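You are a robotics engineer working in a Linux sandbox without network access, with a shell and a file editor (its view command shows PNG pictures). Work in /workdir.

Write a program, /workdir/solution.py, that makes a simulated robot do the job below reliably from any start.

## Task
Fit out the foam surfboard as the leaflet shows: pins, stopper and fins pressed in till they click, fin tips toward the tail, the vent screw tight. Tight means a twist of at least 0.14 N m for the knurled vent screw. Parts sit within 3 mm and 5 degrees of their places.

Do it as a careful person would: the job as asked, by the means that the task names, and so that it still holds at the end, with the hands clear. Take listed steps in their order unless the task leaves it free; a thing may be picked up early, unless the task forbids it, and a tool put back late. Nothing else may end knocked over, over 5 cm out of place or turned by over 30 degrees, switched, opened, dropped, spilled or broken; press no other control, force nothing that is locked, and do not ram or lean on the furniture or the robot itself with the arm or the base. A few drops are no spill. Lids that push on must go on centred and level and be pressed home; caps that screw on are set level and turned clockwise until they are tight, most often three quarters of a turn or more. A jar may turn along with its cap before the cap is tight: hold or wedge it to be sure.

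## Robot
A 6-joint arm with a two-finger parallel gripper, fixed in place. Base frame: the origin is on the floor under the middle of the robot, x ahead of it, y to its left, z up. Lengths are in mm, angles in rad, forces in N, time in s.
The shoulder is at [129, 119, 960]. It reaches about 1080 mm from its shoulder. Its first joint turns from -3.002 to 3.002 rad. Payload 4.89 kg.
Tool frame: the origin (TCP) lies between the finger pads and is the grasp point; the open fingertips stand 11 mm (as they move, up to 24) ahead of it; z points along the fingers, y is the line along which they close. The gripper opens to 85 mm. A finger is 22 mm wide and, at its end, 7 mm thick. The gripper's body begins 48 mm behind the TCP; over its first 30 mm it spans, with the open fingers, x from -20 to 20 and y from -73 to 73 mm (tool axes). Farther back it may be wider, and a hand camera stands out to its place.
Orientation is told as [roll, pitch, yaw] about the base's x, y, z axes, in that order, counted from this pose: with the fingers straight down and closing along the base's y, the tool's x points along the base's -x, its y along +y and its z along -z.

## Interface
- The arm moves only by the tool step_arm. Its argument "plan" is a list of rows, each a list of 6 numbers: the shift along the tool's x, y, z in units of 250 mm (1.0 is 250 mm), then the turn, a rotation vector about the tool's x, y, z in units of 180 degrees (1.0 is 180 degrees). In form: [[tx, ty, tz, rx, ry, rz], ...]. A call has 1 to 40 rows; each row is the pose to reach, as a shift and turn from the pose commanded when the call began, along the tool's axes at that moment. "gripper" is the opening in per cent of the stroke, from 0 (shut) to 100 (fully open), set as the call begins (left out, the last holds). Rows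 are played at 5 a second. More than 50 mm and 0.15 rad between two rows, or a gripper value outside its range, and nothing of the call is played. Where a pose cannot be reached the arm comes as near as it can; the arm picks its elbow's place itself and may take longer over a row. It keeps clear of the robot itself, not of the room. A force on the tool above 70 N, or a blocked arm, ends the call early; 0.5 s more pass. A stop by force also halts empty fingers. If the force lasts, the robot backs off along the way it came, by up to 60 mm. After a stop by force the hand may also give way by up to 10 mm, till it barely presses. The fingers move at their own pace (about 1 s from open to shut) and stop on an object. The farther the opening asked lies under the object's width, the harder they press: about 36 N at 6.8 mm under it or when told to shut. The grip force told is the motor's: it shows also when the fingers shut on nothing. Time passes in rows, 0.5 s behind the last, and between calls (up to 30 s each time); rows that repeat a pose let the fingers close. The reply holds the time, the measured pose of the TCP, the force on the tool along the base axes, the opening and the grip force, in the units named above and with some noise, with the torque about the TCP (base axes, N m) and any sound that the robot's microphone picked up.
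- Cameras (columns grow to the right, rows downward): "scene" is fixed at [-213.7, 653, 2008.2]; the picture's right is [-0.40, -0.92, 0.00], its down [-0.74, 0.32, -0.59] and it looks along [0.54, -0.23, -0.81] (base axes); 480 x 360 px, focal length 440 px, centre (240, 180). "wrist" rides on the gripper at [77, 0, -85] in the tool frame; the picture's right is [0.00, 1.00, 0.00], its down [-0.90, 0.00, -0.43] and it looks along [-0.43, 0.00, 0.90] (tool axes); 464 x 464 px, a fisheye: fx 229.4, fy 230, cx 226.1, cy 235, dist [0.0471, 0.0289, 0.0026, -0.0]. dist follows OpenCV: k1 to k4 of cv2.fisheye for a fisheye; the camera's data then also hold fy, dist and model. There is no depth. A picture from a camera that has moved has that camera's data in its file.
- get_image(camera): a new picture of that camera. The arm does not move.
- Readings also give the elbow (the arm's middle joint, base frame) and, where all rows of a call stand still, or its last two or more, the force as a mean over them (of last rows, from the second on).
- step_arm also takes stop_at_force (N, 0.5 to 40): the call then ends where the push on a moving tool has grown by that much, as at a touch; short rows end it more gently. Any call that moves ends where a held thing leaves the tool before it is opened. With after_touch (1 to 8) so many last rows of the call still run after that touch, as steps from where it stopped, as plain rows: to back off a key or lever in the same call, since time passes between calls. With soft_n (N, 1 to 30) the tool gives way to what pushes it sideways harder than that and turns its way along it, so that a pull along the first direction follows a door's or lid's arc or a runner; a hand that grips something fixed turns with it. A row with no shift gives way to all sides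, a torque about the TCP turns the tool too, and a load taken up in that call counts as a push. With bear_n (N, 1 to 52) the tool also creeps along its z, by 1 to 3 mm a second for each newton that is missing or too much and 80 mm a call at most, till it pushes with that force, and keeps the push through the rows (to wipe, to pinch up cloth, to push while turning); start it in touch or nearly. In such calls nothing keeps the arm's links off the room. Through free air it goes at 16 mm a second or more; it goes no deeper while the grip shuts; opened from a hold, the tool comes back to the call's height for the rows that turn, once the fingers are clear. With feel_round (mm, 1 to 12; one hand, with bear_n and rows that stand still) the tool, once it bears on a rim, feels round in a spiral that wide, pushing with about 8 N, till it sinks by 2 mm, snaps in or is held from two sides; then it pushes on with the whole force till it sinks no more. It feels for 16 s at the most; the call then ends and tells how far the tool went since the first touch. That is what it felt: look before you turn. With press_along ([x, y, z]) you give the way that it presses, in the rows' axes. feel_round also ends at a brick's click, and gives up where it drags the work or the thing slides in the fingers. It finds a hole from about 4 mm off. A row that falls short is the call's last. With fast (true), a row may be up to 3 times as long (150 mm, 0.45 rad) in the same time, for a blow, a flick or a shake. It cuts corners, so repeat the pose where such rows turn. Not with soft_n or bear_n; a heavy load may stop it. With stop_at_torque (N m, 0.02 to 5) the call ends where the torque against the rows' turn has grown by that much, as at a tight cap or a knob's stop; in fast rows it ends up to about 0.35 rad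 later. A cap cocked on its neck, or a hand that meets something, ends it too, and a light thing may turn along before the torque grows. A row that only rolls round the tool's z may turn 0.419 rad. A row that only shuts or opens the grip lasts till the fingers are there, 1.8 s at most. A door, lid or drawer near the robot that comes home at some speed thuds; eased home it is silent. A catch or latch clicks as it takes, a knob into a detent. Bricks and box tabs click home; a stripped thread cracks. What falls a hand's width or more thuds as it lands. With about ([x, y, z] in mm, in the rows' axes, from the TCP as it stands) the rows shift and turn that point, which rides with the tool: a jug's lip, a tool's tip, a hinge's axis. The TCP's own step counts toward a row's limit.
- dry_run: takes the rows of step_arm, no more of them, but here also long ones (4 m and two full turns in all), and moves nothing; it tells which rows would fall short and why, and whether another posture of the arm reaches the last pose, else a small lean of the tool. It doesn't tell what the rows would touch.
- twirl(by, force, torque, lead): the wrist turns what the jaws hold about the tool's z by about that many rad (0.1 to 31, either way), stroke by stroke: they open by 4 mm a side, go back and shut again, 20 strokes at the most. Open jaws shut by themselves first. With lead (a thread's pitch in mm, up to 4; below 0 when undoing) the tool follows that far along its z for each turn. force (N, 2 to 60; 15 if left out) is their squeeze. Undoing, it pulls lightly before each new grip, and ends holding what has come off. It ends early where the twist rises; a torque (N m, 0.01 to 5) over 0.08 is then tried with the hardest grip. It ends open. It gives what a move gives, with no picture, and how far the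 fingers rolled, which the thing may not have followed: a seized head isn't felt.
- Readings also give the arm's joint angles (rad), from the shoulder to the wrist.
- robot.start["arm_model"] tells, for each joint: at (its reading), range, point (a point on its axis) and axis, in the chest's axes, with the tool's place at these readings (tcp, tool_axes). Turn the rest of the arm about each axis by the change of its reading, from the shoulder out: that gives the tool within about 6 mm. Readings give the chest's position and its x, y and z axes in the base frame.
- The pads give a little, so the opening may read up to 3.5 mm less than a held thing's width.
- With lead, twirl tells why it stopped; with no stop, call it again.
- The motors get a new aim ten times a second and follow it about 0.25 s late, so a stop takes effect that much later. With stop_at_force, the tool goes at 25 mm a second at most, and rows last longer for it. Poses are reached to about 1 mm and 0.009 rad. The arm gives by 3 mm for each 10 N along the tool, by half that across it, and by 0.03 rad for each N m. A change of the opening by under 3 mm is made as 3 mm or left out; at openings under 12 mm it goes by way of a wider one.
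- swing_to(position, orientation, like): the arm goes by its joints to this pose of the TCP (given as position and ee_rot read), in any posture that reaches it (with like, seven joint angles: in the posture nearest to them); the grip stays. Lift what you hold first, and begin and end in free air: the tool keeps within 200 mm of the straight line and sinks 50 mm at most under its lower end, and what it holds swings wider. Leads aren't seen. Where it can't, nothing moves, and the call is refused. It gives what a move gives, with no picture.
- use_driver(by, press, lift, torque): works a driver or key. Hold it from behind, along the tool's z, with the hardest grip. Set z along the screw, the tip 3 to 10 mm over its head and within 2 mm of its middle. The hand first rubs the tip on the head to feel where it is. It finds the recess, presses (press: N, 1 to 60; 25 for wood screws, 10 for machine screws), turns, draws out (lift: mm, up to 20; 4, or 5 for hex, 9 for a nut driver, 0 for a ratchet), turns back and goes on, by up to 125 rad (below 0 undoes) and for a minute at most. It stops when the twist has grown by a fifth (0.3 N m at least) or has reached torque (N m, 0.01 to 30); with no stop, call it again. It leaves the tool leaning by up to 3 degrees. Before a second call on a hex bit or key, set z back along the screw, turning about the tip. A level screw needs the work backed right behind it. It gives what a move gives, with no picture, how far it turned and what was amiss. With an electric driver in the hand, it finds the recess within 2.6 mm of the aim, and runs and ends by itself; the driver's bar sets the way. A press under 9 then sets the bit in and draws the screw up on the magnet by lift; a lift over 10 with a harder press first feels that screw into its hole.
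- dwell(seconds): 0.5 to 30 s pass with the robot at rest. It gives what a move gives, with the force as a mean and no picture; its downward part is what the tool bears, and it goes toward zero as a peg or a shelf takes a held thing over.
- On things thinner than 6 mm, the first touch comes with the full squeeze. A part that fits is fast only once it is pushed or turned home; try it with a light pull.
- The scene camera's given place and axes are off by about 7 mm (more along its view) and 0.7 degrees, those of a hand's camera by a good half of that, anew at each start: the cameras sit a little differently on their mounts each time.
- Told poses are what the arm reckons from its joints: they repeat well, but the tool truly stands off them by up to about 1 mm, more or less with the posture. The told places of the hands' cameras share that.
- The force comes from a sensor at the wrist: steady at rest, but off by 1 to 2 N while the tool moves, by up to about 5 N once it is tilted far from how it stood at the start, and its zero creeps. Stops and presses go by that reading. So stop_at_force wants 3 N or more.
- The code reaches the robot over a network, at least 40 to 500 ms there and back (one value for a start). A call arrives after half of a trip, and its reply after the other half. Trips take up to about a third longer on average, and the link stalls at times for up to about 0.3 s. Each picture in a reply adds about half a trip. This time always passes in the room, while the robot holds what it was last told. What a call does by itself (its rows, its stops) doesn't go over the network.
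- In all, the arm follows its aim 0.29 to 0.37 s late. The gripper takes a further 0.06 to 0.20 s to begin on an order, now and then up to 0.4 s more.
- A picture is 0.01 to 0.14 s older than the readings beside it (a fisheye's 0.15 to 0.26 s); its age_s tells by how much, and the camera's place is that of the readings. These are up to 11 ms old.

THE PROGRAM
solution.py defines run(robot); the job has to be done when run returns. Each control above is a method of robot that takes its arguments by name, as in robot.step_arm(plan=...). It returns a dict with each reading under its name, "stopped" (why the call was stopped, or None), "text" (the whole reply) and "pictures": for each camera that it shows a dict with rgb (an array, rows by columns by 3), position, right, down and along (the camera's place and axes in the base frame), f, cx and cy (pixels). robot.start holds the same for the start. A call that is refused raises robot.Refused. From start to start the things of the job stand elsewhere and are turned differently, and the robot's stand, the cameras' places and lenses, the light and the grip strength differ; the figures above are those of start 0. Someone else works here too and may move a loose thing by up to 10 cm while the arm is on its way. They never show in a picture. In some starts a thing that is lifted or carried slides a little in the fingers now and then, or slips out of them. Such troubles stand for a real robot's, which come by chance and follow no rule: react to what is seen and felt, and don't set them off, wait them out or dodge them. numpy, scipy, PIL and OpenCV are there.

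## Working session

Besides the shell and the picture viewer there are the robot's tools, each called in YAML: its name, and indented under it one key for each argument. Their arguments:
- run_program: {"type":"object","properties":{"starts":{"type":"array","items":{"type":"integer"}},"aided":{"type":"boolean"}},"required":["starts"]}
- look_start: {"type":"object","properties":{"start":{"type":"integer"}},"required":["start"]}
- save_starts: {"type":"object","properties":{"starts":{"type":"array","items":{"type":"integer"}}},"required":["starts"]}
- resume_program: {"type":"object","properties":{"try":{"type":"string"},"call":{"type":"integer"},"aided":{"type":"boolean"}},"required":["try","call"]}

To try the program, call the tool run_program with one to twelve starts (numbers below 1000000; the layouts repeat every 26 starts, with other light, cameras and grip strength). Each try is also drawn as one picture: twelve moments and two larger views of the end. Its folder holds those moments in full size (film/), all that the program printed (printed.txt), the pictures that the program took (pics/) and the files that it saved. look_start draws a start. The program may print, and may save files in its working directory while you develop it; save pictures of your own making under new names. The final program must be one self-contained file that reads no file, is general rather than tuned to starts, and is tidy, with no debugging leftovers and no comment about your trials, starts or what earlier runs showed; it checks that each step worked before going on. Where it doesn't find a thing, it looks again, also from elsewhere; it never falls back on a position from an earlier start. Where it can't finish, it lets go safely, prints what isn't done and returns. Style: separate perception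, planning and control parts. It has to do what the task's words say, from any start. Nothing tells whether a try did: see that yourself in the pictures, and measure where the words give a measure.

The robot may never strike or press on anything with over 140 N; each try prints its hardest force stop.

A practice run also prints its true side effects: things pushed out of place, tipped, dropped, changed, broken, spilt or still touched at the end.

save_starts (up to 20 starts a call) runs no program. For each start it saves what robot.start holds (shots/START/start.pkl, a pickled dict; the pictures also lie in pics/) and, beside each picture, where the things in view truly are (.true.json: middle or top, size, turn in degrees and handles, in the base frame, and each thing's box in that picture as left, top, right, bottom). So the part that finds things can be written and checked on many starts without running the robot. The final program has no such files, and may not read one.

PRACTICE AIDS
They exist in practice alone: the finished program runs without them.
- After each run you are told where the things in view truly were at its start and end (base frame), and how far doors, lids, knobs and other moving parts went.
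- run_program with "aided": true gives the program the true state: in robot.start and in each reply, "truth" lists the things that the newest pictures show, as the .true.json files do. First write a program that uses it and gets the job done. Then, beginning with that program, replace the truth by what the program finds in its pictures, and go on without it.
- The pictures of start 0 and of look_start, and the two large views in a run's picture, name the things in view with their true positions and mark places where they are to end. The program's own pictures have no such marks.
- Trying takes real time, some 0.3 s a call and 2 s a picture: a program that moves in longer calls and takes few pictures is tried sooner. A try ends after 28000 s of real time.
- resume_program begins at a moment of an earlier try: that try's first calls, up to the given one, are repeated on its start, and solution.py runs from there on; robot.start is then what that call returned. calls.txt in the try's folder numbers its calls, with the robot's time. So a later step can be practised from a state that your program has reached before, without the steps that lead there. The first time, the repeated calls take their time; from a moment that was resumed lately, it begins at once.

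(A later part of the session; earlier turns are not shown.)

View /workdir/runs/070_start458/film.png

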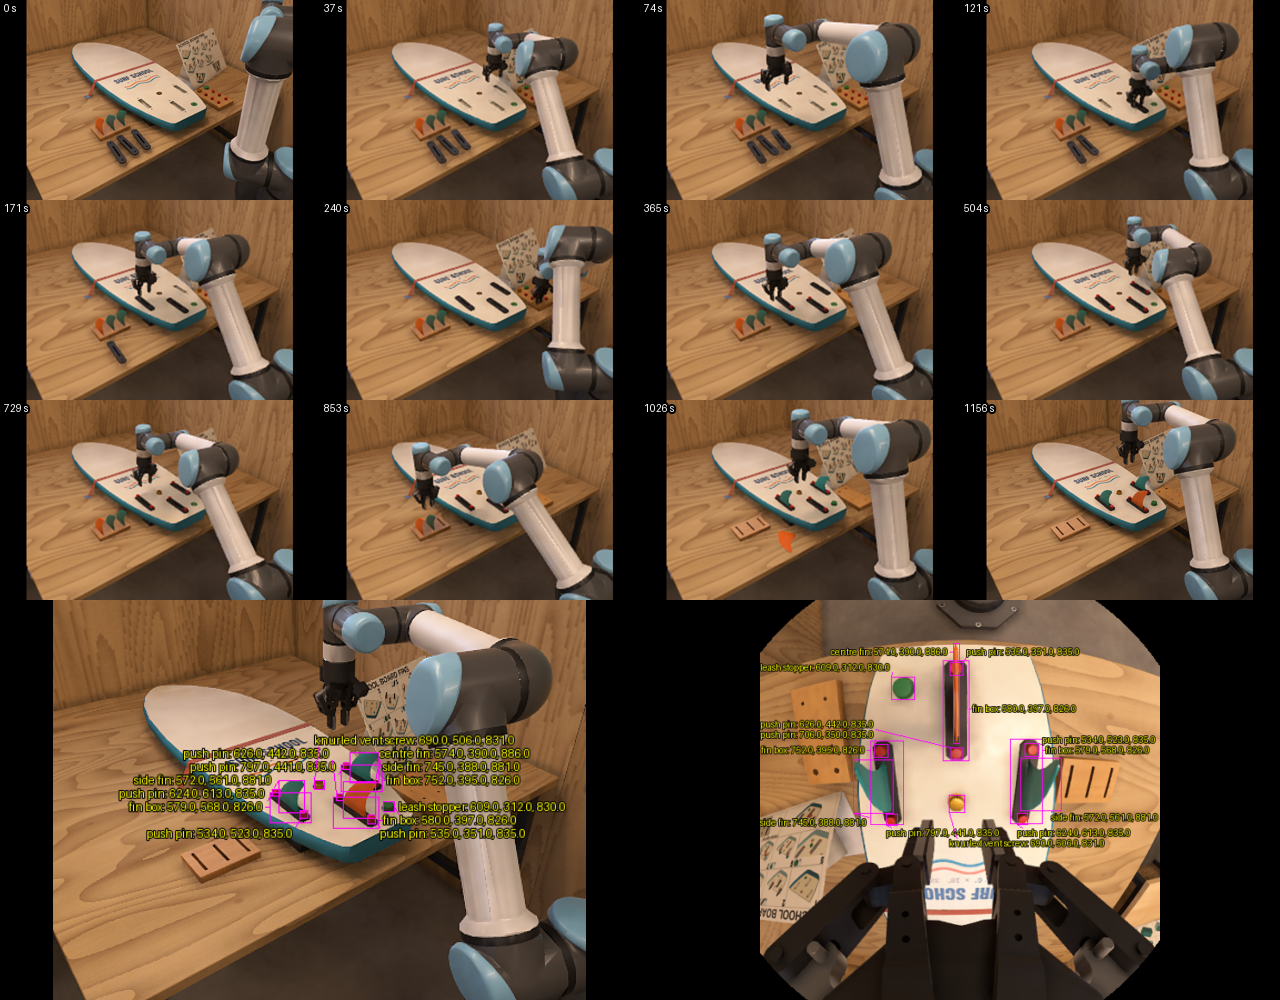

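run_program:
  starts: [465,466,467,468,469,470,471,472,473,474,475,476]

```text
start 465: the program ran to its end; ended at 983 s after 606 calls; force stops 0; side effects: none; picture: runs/071_start465/film.png
truly, at the start (base frame, mm): fin box middle [411.0, 520.0, 752.0], turned -40.0 degrees; fin box middle [370.0, 575.0, 752.0], turned -47.0 degrees; fin box middle [266.0, 663.0, 752.0], turned -54.0 degrees; push pin middle [733.0, 174.0, 765.0], turned -45.0 degrees; push pin middle [775.0, 132.0, 765.0], turned -45.0 degrees; push pin middle [768.0, 209.0, 765.0], turned -45.0 degrees; push pin middle [810.0, 167.0, 765.0], turned -45.0 degrees; push pin middle [803.0, 245.0, 765.0], turned -45.0 degrees; push pin middle [846.0, 202.0, 765.0], turned -45.0 degrees; knurled vent screw middle [842.0, 284.0, 769.0], turned -45.0 degrees; leash stopper middle [885.0, 241.0, 768.0], turned -45.0 degrees; centre fin middle [404.0, 757.0, 810.0], turned -45.0 degrees; side fin middle [446.0, 715.0, 805.0], turned -45.0 degrees; side fin middle [489.0, 672.0, 805.0], turned -45.0 degrees
truly, at the end (base frame, mm): fin box middle [752.0, 395.0, 826.0], turned -45.0 degrees; fin box middle [581.0, 396.0, 826.0], turned -45.0 degrees; fin box middle [579.0, 568.0, 826.0], turned -45.0 degrees; push pin middle [535.0, 351.0, 835.0], turned -45.0 degrees; push pin middle [797.0, 441.0, 835.0], turned -45.0 degrees; push pin middle [534.0, 523.0, 835.0], turned -45.0 degrees; push pin middle [706.0, 350.0, 835.0], turned -45.0 degrees; push pin middle [626.0, 442.0, 835.0], turned -45.0 degrees; push pin middle [624.0, 613.0, 835.0], turned -45.0 degrees; knurled vent screw middle [690.0, 506.0, 831.0], turned -44.0 degrees; leash stopper middle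 [609.0, 312.0, 830.0], turned -45.0 degrees; centre fin middle [573.0, 390.0, 886.0], turned -45.0 degrees; side fin middle [572.0, 561.0, 881.0], turned -45.0 degrees; side fin middle [745.0, 388.0, 881.0], turned -45.0 degrees
centre fin box: the fin box was moved
The board is fitted out.

start 466: the program ran to its end; ended at 1348 s after 825 calls; force stops 0; side effects: none; picture: runs/071_start466/film.png
truly, at the start (base frame, mm): fin box middle [418.0, 534.0, 752.0], turned -53.0 degrees; fin box middle [332.0, 594.0, 752.0], turned -39.0 degrees; fin box middle [267.0, 665.0, 752.0], turned -43.0 degrees; push pin middle [732.0, 174.0, 765.0], turned -45.0 degrees; push pin middle [775.0, 132.0, 765.0], turned -45.0 degrees; push pin middle [768.0, 210.0, 765.0], turned -45.0 degrees; push pin middle [810.0, 167.0, 765.0], turned -45.0 degrees; push pin middle [803.0, 245.0, 765.0], turned -45.0 degrees; push pin middle [846.0, 203.0, 765.0], turned -45.0 degrees; knurled vent screw middle [842.0, 284.0, 769.0], turned -45.0 degrees; leash stopper middle [884.0, 241.0, 768.0], turned -45.0 degrees; centre fin middle [403.0, 757.0, 810.0], turned -45.0 degrees; side fin middle [446.0, 715.0, 805.0], turned -45.0 degrees; side fin middle [488.0, 673.0, 805.0], turned -45.0 degrees
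truly, at the end (base frame, mm): fin box middle [751.0, 396.0, 826.0], turned -45.0 degrees; fin box middle [580.0, 397.0, 826.0], turned -45.0 degrees; fin box middle [579.0, 568.0, 826.0], turned -45.0 degrees; push pin middle [535.0, 352.0, 835.0], turned -45.0 degrees; push pin middle [534.0, 523.0, 835.0], turned -45.0 degrees; push pin middle [706.0, 350.0, 835.0], turned -45.0 degrees; push pin middle [626.0, 442.0, 835.0], turned -45.0 degrees; push pin middle [624.0, 613.0, 835.0], turned -45.0 degrees; knurled vent screw middle [690.0, 507.0, 831.0], turned -42.0 degrees; leash stopper middle [608.0, 312.0, 831.0], turned -96.0 degrees; centre fin middle [647.0, 339.0, 833.0], turned 128.0 degrees; side fin middle [572.0, 561.0, 881.0], turned -45.0 degrees; side fin middle [744.0, 388.0, 881.0], turned -45.0 degrees
right fin box: the part slipped out of the fingers
left fin: the side fin went in aslant
centre fin: the centre fin went in aslant
centre fin: the centre fin is not where it was
centre fin: the arm was stopped on its way (None)
centre fin: the centre fin is not where it was
centre fin: the centre fin is not where it was
Stopped: the centre fin lies where the fingers cannot take it
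Not done: centre fin

start 467: the program ran to its end; ended at 1009 s after 621 calls; force stops 0; side effects: none; picture: runs/071_start467/film.png
truly, at the start (base frame, mm): fin box middle [471.0, 565.0, 752.0], turned -48.0 degrees; fin box middle [345.0, 577.0, 752.0], turned -43.0 degrees; fin box middle [252.0, 666.0, 752.0], turned -54.0 degrees; push pin middle [732.0, 174.0, 765.0], turned -45.0 degrees; push pin middle [775.0, 132.0, 765.0], turned -45.0 degrees; push pin middle [768.0, 210.0, 765.0], turned -45.0 degrees; push pin middle [810.0, 167.0, 765.0], turned -45.0 degrees; push pin middle [803.0, 245.0, 765.0], turned -45.0 degrees; push pin middle [846.0, 203.0, 765.0], turned -45.0 degrees; knurled vent screw middle [842.0, 284.0, 769.0], turned -45.0 degrees; leash stopper middle [884.0, 241.0, 768.0], turned -45.0 degrees; centre fin middle [403.0, 757.0, 810.0], turned -45.0 degrees; side fin middle [446.0, 715.0, 805.0], turned -45.0 degrees; side fin middle [488.0, 673.0, 805.0], turned -45.0 degrees
truly, at the end (base frame, mm): fin box middle [751.0, 396.0, 826.0], turned -45.0 degrees; fin box middle [581.0, 397.0, 826.0], turned -45.0 degrees; fin box middle [579.0, 568.0, 826.0], turned -45.0 degrees; push pin middle [535.0, 352.0, 835.0], turned -45.0 degrees; push pin middle [797.0, 441.0, 835.0], turned -45.0 degrees; push pin middle [534.0, 523.0, 835.0], turned -45.0 degrees; push pin middle [706.0, 350.0, 835.0], turned -36.0 degrees; push pin middle [626.0, 442.0, 835.0], turned -39.0 degrees; push pin middle [624.0, 613.0, 835.0], turned -45.0 degrees; knurled vent screw middle [690.0, 507.0, 831.0], turned -42.0 degrees; leash stopper middle [609.0, 312.0, 830.0], turned -45.0 degrees; centre fin middle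 [573.0, 390.0, 886.0], turned -44.0 degrees; side fin middle [572.0, 561.0, 881.0], turned -45.0 degrees; side fin middle [744.0, 388.0, 881.0], turned -45.0 degrees
right rear pin: the part slipped out of the fingers
The board is fitted out.

start 468: the program ran to its end; ended at 1225 s after 746 calls; force stops 0; side effects: none; picture: runs/071_start468/film.png
truly, at the start (base frame, mm): fin box middle [392.0, 549.0, 752.0], turned -36.0 degrees; fin box middle [336.0, 595.0, 752.0], turned -50.0 degrees; fin box middle [276.0, 650.0, 752.0], turned -42.0 degrees; push pin middle [733.0, 174.0, 765.0], turned -45.0 degrees; push pin middle [775.0, 132.0, 765.0], turned -45.0 degrees; push pin middle [768.0, 209.0, 765.0], turned -45.0 degrees; push pin middle [810.0, 167.0, 765.0], turned -45.0 degrees; push pin middle [803.0, 245.0, 765.0], turned -45.0 degrees; push pin middle [846.0, 202.0, 765.0], turned -45.0 degrees; knurled vent screw middle [842.0, 284.0, 769.0], turned -45.0 degrees; leash stopper middle [885.0, 241.0, 768.0], turned -45.0 degrees; centre fin middle [404.0, 757.0, 810.0], turned -45.0 degrees; side fin middle [446.0, 715.0, 805.0], turned -45.0 degrees; side fin middle [489.0, 672.0, 805.0], turned -45.0 degrees
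truly, at the end (base frame, mm): fin box middle [752.0, 395.0, 826.0], turned -45.0 degrees; fin box middle [581.0, 396.0, 826.0], turned -45.0 degrees; fin box middle [579.0, 567.0, 826.0], turned -45.0 degrees; push pin middle [535.0, 351.0, 835.0], turned -44.0 degrees; push pin middle [797.0, 441.0, 835.0], turned -45.0 degrees; push pin middle [534.0, 523.0, 835.0], turned -45.0 degrees; push pin middle [706.0, 350.0, 835.0], turned -45.0 degrees; push pin middle [626.0, 442.0, 835.0], turned -45.0 degrees; push pin middle [624.0, 613.0, 835.0], turned -45.0 degrees; knurled vent screw middle [690.0, 506.0, 831.0], turned -46.0 degrees; leash stopper middle [609.0, 312.0, 830.0], turned -45.0 degrees; centre fin middle [573.0, 390.0, 886.0], turned -45.0 degrees; side fin middle [572.0, 561.0, 881.0], turned -45.0 degrees; side fin middle [745.0, 388.0, 881.0], turned -45.0 degrees
centre fin box: the fin box was moved
left fin: the part slipped out of the fingers
The board is fitted out.

start 469: the program ran to its end; ended at 933 s after 573 calls; force stops 0; side effects: none; picture: runs/071_start469/film.png
truly, at the start (base frame, mm): fin box middle [414.0, 519.0, 752.0], turned -47.0 degrees; fin box middle [357.0, 568.0, 752.0], turned -42.0 degrees; fin box middle [288.0, 648.0, 752.0], turned -53.0 degrees; push pin middle [732.0, 174.0, 765.0], turned -45.0 degrees; push pin middle [775.0, 132.0, 765.0], turned -45.0 degrees; push pin middle [768.0, 210.0, 765.0], turned -45.0 degrees; push pin middle [810.0, 167.0, 765.0], turned -45.0 degrees; push pin middle [803.0, 245.0, 765.0], turned -45.0 degrees; push pin middle [846.0, 203.0, 765.0], turned -45.0 degrees; knurled vent screw middle [842.0, 284.0, 769.0], turned -45.0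 degrees; leash stopper middle [884.0, 241.0, 768.0], turned -45.0 degrees; centre fin middle [403.0, 757.0, 810.0], turned -45.0 degrees; side fin middle [446.0, 715.0, 805.0], turned -45.0 degrees; side fin middle [488.0, 673.0, 805.0], turned -45.0 degrees
truly, at the end (base frame, mm): fin box middle [751.0, 396.0, 826.0], turned -45.0 degrees; fin box middle [580.0, 397.0, 826.0], turned -45.0 degrees; fin box middle [579.0, 568.0, 826.0], turned -45.0 degrees; push pin middle [535.0, 352.0, 835.0], turned -45.0 degrees; push pin middle [797.0, 441.0, 835.0], turned -45.0 degrees; push pin middle [534.0, 523.0, 835.0], turned -45.0 degrees; push pin middle [706.0, 350.0, 835.0], turned -45.0 degrees; push pin middle [626.0, 442.0, 835.0], turned -46.0 degrees; push pin middle [624.0, 613.0, 835.0], turned -45.0 degrees; knurled vent screw middle [690.0, 507.0, 831.0], turned -43.0 degrees; leash stopper middle [609.0, 312.0, 830.0], turned -46.0 degrees; centre fin middle [573.0, 390.0, 886.0], turned -45.0 degrees; side fin middle [572.0, 561.0, 881.0], turned -45.0 degrees; side fin middle [744.0, 389.0, 881.0], turned -45.0 degrees
The board is fitted out.

start 470: the program ran to its end; ended at 1015 s after 588 calls; force stops 0; side effects: none; picture: runs/071_start470/film.png
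truly, at the start (base frame, mm): fin box middle [613.0, -130.0, 752.0], turned -93.0 degrees; fin box middle [549.0, -30.0, 752.0], turned -97.0 degrees; fin box middle [554.0, 51.0, 752.0], turned -82.0 degrees; push pin middle [541.0, -595.0, 765.0], turned -90.0 degrees; push pin middle [541.0, -655.0, 765.0], turned -90.0 degrees; push pin middle [591.0, -595.0, 765.0], turned -90.0 degrees; push pin middle [591.0, -655.0, 765.0], turned -90.0 degrees; push pin middle [641.0, -595.0, 765.0], turned -90.0 degrees; push pin middle [641.0, -655.0, 765.0], turned -90.0 degrees; knurled vent screw middle [696.0, -595.0, 769.0], turned -90.0 degrees; leash stopper middle [696.0, -655.0, 768.0], turned -90.0 degrees; centre fin middle [721.0, 50.0, 810.0], turned -90.0 degrees; side fin middle [721.0, -10.0, 805.0], turned -90.0 degrees; side fin middle [721.0, -70.0, 805.0], turned -90.0 degrees
truly, at the end (base frame, mm): fin box middle [711.0, -452.0, 826.0], turned -90.0 degrees; fin box middle [591.0, -330.0, 826.0], turned -90.0 degrees; fin box middle [711.0, -208.0, 826.0], turned -90.0 degrees; push pin middle [527.0, -330.0, 835.0], turned -90.0 degrees; push pin middle [775.0, -452.0, 835.0], turned -90.0 degrees; push pin middle [647.0, -208.0, 835.0], turned -89.0 degrees; push pin middle [647.0, -452.0, 835.0], turned -90.0 degrees; push pin middle [655.0, -330.0, 835.0], turned -90.0 degrees; push pin middle [775.0, -208.0, 835.0], turned -90.0 degrees; knurled vent screw middle [746.0, -330.0, 831.0], turned -89.0 degrees; leash stopper middle [551.0, -410.0, 830.0], turned -90.0 degrees; centre fin middle [581.0, -330.0, 886.0], turned -90.0 degrees; side fin middle [701.0, -208.0, 881.0], turned -90.0 degrees; side fin middle [701.0, -452.0, 881.0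], turned -90.0 degrees
right fin box: the fin box was moved
The board is fitted out.

start 471: the program ran to its end; ended at 1073 s after 569 calls; force stops 0; side effects: none; picture: runs/071_start471/film.png
truly, at the start (base frame, mm): fin box middle [417.0, 512.0, 752.0], turned -26.0 degrees; fin box middle [342.0, 579.0, 752.0], turned -49.0 degrees; fin box middle [255.0, 664.0, 752.0], turned -42.0 degrees; push pin middle [733.0, 174.0, 765.0], turned -45.0 degrees; push pin middle [775.0, 132.0, 765.0], turned -45.0 degrees; push pin middle [768.0, 209.0, 765.0], turned -45.0 degrees; push pin middle [810.0, 167.0, 765.0], turned -45.0 degrees; push pin middle [803.0, 245.0, 765.0], turned -45.0 degrees; push pin middle [846.0, 202.0, 765.0], turned -45.0 degrees; knurled vent screw middle [842.0, 284.0, 769.0], turned -45.0 degrees; leash stopper middle [885.0, 241.0, 768.0], turned -45.0 degrees; centre fin middle [404.0, 757.0, 810.0], turned -45.0 degrees; side fin middle [446.0, 715.0, 805.0], turned -45.0 degrees; side fin middle [489.0, 672.0, 805.0], turned -45.0 degrees
truly, at the end (base frame, mm): fin box middle [752.0, 395.0, 826.0], turned -45.0 degrees; fin box middle [581.0, 397.0, 826.0], turned -45.0 degrees; fin box middle [579.0, 568.0, 826.0], turned -45.0 degrees; push pin middle [535.0, 351.0, 835.0], turned -45.0 degrees; push pin middle [797.0, 441.0, 835.0], turned -45.0 degrees; push pin middle [534.0, 523.0, 835.0], turned -45.0 degrees; push pin middle [706.0, 350.0, 835.0], turned -46.0 degrees; push pin middle [626.0, 442.0, 835.0], turned -46.0 degrees; push pin middle [624.0, 613.0, 835.0], turned -45.0 degrees; knurled vent screw middle [690.0, 506.0, 831.0], turned -44.0 degrees; leash stopper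 middle [609.0, 312.0, 830.0], turned -45.0 degrees; centre fin middle [573.0, 390.0, 886.0], turned -45.0 degrees; side fin middle [572.0, 561.0, 881.0], turned -45.0 degrees; side fin middle [745.0, 388.0, 881.0], turned -45.0 degrees
The board is fitted out.

start 472: the program ran to its end; ended at 1165 s after 609 calls; force stops 0; side effects: none; picture: runs/071_start472/film.png
truly, at the start (base frame, mm): fin box middle [672.0, 62.0, 752.0], turned -78.0 degrees; fin box middle [660.0, 168.0, 752.0], turned -90.0 degrees; fin box middle [655.0, 258.0, 752.0], turned -89.0 degrees; push pin middle [641.0, -395.0, 765.0], turned -90.0 degrees; push pin middle [641.0, -455.0, 765.0], turned -90.0 degrees; push pin middle [691.0, -395.0, 765.0], turned -90.0 degrees; push pin middle [691.0, -455.0, 765.0], turned -90.0 degrees; push pin middle [741.0, -395.0, 765.0], turned -90.0 degrees; push pin middle [741.0, -455.0, 765.0], turned -90.0 degrees; knurled vent screw middle [796.0, -395.0, 769.0], turned -90.0 degrees; leash stopper middle [796.0, -455.0, 768.0], turned -90.0 degrees; centre fin middle [821.0, 250.0, 810.0], turned -90.0 degrees; side fin middle [821.0, 190.0, 805.0], turned -90.0 degrees; side fin middle [821.0, 130.0, 805.0], turned -90.0 degrees
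truly, at the end (base frame, mm): fin box middle [811.0, -252.0, 826.0], turned -90.0 degrees; fin box middle [691.0, -130.0, 826.0], turned -90.0 degrees; fin box middle [811.0, -8.0, 826.0], turned -90.0 degrees; push pin middle [627.0, -130.0, 835.0], turned -90.0 degrees; push pin middle [875.0, -252.0, 835.0], turned -90.0 degrees; push pin middle [747.0, -8.0, 835.0], turned -90.0 degrees; push pin middle [747.0, -252.0, 835.0], turned -90.0 degrees; push pin middle [755.0, -130.0, 835.0], turned -90.0 degrees; push pin middle [875.0, -8.0, 835.0], turned -90.0 degrees; knurled vent screw middle [846.0, -130.0, 831.0], turned -89.0 degrees; leash stopper middle [651.0, -210.0, 830.0], turned -90.0 degrees; centre fin middle [681.0, -130.0, 886.0], turned -90.0 degrees; side fin middle [801.0, -8.0, 881.0], turned -90.0 degrees; side fin middle [801.0, -252.0, 881.0], turned -90.0 degrees
right fin box: the fin box was moved
The board is fitted out.

start 473: the program ran to its end; ended at 993 s after 570 calls; force stops 0; side effects: none; picture: runs/071_start473/film.png
truly, at the start (base frame, mm): fin box middle [648.0, 69.0, 752.0], turned -81.0 degrees; fin box middle [660.0, 161.0, 752.0], turned -108.0 degrees; fin box middle [665.0, 245.0, 752.0], turned -85.0 degrees; push pin middle [641.0, -395.0, 765.0], turned -90.0 degrees; push pin middle [641.0, -455.0, 765.0], turned -90.0 degrees; push pin middle [691.0, -395.0, 765.0], turned -90.0 degrees; push pin middle [691.0, -455.0, 765.0], turned -90.0 degrees; push pin middle [741.0, -395.0, 765.0], turned -90.0 degrees; push pin middle [741.0, -455.0, 765.0], turned -90.0 degrees; knurled vent screw middle [796.0, -395.0, 769.0], turned -90.0 degrees; leash stopper middle [796.0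, -455.0, 768.0], turned -90.0 degrees; centre fin middle [821.0, 250.0, 810.0], turned -90.0 degrees; side fin middle [821.0, 190.0, 805.0], turned -90.0 degrees; side fin middle [821.0, 130.0, 805.0], turned -90.0 degrees
truly, at the end (base frame, mm): fin box middle [811.0, -252.0, 826.0], turned -90.0 degrees; fin box middle [691.0, -130.0, 826.0], turned -90.0 degrees; fin box middle [811.0, -8.0, 826.0], turned -90.0 degrees; push pin middle [627.0, -130.0, 835.0], turned -90.0 degrees; push pin middle [875.0, -252.0, 835.0], turned -90.0 degrees; push pin middle [747.0, -8.0, 835.0], turned -90.0 degrees; push pin middle [747.0, -252.0, 835.0], turned -91.0 degrees; push pin middle [755.0, -130.0, 835.0], turned -90.0 degrees; push pin middle [875.0, -8.0, 835.0], turned -90.0 degrees; knurled vent screw middle [846.0, -130.0, 831.0], turned -88.0 degrees; leash stopper middle [651.0, -210.0, 830.0], turned -90.0 degrees; centre fin middle [681.0, -130.0, 886.0], turned -90.0 degrees; side fin middle [801.0, -8.0, 881.0], turned -90.0 degrees; side fin middle [801.0, -252.0, 881.0], turned -90.0 degrees
The board is fitted out.

start 474: the program ran to its end; ended at 1003 s after 602 calls; force stops 0; side effects: none; picture: runs/071_start474/film.png
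truly, at the start (base frame, mm): fin box middle [486.0, 446.0, 752.0], turned -44.0 degrees; fin box middle [357.0, 422.0, 752.0], turned -52.0 degrees; fin box middle [276.0, 492.0, 752.0], turned -13.0 degrees; push pin middle [733.0, 33.0, 765.0], turned -45.0 degrees; push pin middle [775.0, -10.0, 765.0], turned -45.0 degrees; push pin middle [768.0, 68.0, 765.0], turned -45.0 degrees; push pin middle [810.0, 26.0, 765.0], turned -45.0 degrees; push pin middle [803.0, 104.0, 765.0], turned -45.0 degrees; push pin middle [846.0, 61.0, 765.0], turned -45.0 degrees; knurled vent screw middle [842.0, 142.0, 769.0], turned -45.0 degrees; leash stopper middle [885.0, 100.0, 768.0], turned -45.0 degrees; centre fin middle [404.0, 616.0, 810.0], turned -45.0 degrees; side fin middle [446.0, 574.0, 805.0], turned -45.0 degrees; side fin middle [488.0, 531.0, 805.0], turned -45.0 degrees
truly, at the end (base frame, mm): fin box middle [751.0, 254.0, 826.0], turned -45.0 degrees; fin box middle [580.0, 255.0, 826.0], turned -45.0 degrees; fin box middle [579.0, 427.0, 826.0], turned -45.0 degrees; push pin middle [535.0, 210.0, 835.0], turned -45.0 degrees; push pin middle [797.0, 299.0, 835.0], turned -45.0 degrees; push pin middle [534.0, 381.0, 835.0], turned -45.0 degrees; push pin middle [706.0, 209.0, 835.0], turned -45.0 degrees; push pin middle [626.0, 301.0, 835.0], turned -45.0 degrees; push pin middle [624.0, 472.0, 835.0], turned -45.0 degrees; knurled vent screw middle [690.0, 365.0, 831.0], turned -41.0 degrees; leash stopper middle [609.0, 171.0, 830.0], turned -44.0 degrees; centre fin middle [573.0, 248.0, 886.0], turned -45.0 degrees; side fin middle [572.0, 420.0, 881.0], turned -45.0 degrees; side fin middle [744.0, 247.0, 881.0], turned -45.0 degrees
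The board is fitted out.

start 475: the program ran to its end; ended at 1094 s after 582 calls; force stops 0; side effects: none; picture: runs/071_start475/film.png
truly, at the start (base frame, mm): fin box middle [392.0, 531.0, 752.0], turned -53.0 degrees; fin box middle [338.0, 574.0, 752.0], turned -46.0 degrees; fin box middle [294.0, 634.0, 752.0], turned -52.0 degrees; push pin middle [732.0, 174.0, 765.0], turned -45.0 degrees; push pin middle [775.0, 132.0, 765.0], turned -45.0 degrees; push pin middle [768.0, 210.0, 765.0], turned -45.0 degrees; push pin middle [810.0, 167.0, 765.0], turned -45.0 degrees; push pin middle [803.0, 245.0, 765.0], turned -45.0 degrees; push pin middle [846.0, 203.0, 765.0], turned -45.0 degrees; knurled vent screw middle [842.0, 284.0, 769.0], turned -45.0 degrees; leash stopper middle [884.0, 241.0, 768.0], turned -45.0 degrees; centre fin middle [403.0, 757.0, 810.0], turned -45.0 degrees; side fin middle [446.0, 715.0, 805.0], turned -45.0 degrees; side fin middle [488.0, 673.0, 805.0], turned -45.0 degrees
truly, at the end (base frame, mm): fin box middle [581.0, 397.0, 826.0], turned -45.0 degrees; fin box middle [579.0, 568.0, 826.0], turned -45.0 degrees; fin box middle [752.0, 395.0, 826.0], turned -45.0 degrees; push pin middle [535.0, 352.0, 835.0], turned -44.0 degrees; push pin middle [797.0, 441.0, 835.0], turned -45.0 degrees; push pin middle [534.0, 523.0, 835.0], turned -45.0 degrees; push pin middle [706.0, 350.0, 835.0], turned -45.0 degrees; push pin middle [626.0, 442.0, 835.0], turned -45.0 degrees; push pin middle [624.0, 613.0, 835.0], turned -45.0 degrees; knurled vent screw middle [690.0, 507.0, 831.0], turned -45.0 degrees; leash stopper middle [609.0, 312.0, 830.0], turned -45.0 degrees; centre fin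 middle [573.0, 390.0, 886.0], turned -45.0 degrees; side fin middle [572.0, 561.0, 881.0], turned -45.0 degrees; side fin middle [744.0, 389.0, 881.0], turned -45.0 degrees
left fin box: the fin box was moved
The board is fitted out.

start 476: the program ran to its end; ended at 948 s after 570 calls; force stops 0; side effects: none; picture: runs/071_start476/film.png
truly, at the start (base frame, mm): fin box middle [417.0, 522.0, 752.0], turned -37.0 degrees; fin box middle [330.0, 580.0, 752.0], turned -56.0 degrees; fin box middle [275.0, 642.0, 752.0], turned -43.0 degrees; push pin middle [733.0, 174.0, 765.0], turned -45.0 degrees; push pin middle [775.0, 132.0, 765.0], turned -45.0 degrees; push pin middle [768.0, 209.0, 765.0], turned -45.0 degrees; push pin middle [810.0, 167.0, 765.0], turned -45.0 degrees; push pin middle [803.0, 245.0, 765.0], turned -45.0 degrees; push pin middle [846.0, 202.0, 765.0], turned -45.0 degrees; knurled vent screw middle [842.0, 284.0, 769.0], turned -45.0 degrees; leash stopper middle [885.0, 241.0, 768.0], turned -45.0 degrees; centre fin middle [404.0, 757.0, 810.0], turned -45.0 degrees; side fin middle [446.0, 715.0, 805.0], turned -45.0 degrees; side fin middle [489.0, 672.0, 805.0], turned -45.0 degrees
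truly, at the end (base frame, mm): fin box middle [752.0, 395.0, 826.0], turned -45.0 degrees; fin box middle [580.0, 397.0, 826.0], turned -45.0 degrees; fin box middle [579.0, 568.0, 826.0], turned -45.0 degrees; push pin middle [535.0, 351.0, 835.0], turned -45.0 degrees; push pin middle [797.0, 441.0, 835.0], turned -45.0 degrees; push pin middle [534.0, 523.0, 835.0], turned -45.0 degrees; push pin middle [706.0, 350.0, 835.0], turned -45.0 degrees; push pin middle [626.0, 442.0, 835.0], turned -45.0 degrees; push pin middle [624.0, 613.0, 835.0], turned -45.0 degrees; knurled vent screw middle [690.0, 506.0, 831.0], turned -44.0 degrees; leash stopper middle [609.0, 312.0, 830.0], turned -45.0 degrees; centre fin middle [573.0, 390.0, 886.0], turned -45.0 degrees; side fin middle [572.0, 561.0, 881.0], turned -45.0 degrees; side fin middle [745.0, 388.0, 881.0], turned -45.0 degrees
The board is fitted out.
```

```bash
cd /workdir && md5sum solution.py && wc -l solution.py && python3 -c "import ast;ast.parse(open('solution.py').read());print('parses')" && grep -nE "open\(|pickle|truth|np\.load|imread|imwrite" solution.py | head; ls runs | tail -5; cat runs/071_start466/printed.txt | tail -30
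```

```text
7ca46cb7bd43258d4888d18cc1d49643  solution.py
2009 solution.py
parses
071_start472
071_start473
071_start474
071_start475
071_start476
right fin box: the part slipped out of the fingers
left fin: the side fin went in aslant
centre fin: the centre fin went in aslant
centre fin: the centre fin is not where it was
centre fin: the arm was stopped on its way (None)
centre fin: the centre fin is not where it was
centre fin: the centre fin is not where it was
Stopped: the centre fin lies where the fingers cannot take it
Not done: centre fin
```

View /workdir/runs/071_start466/film.png

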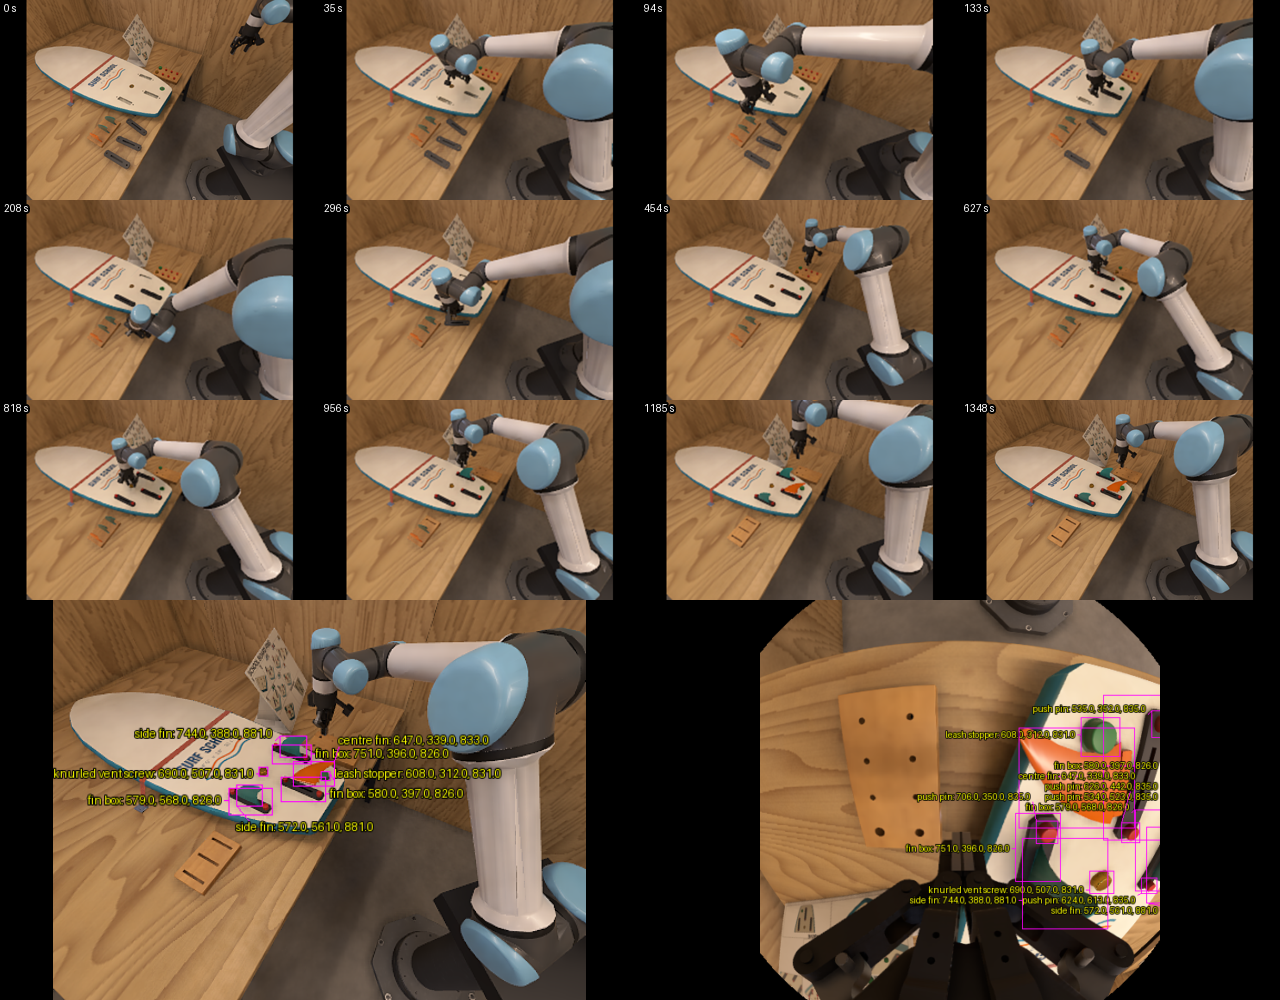

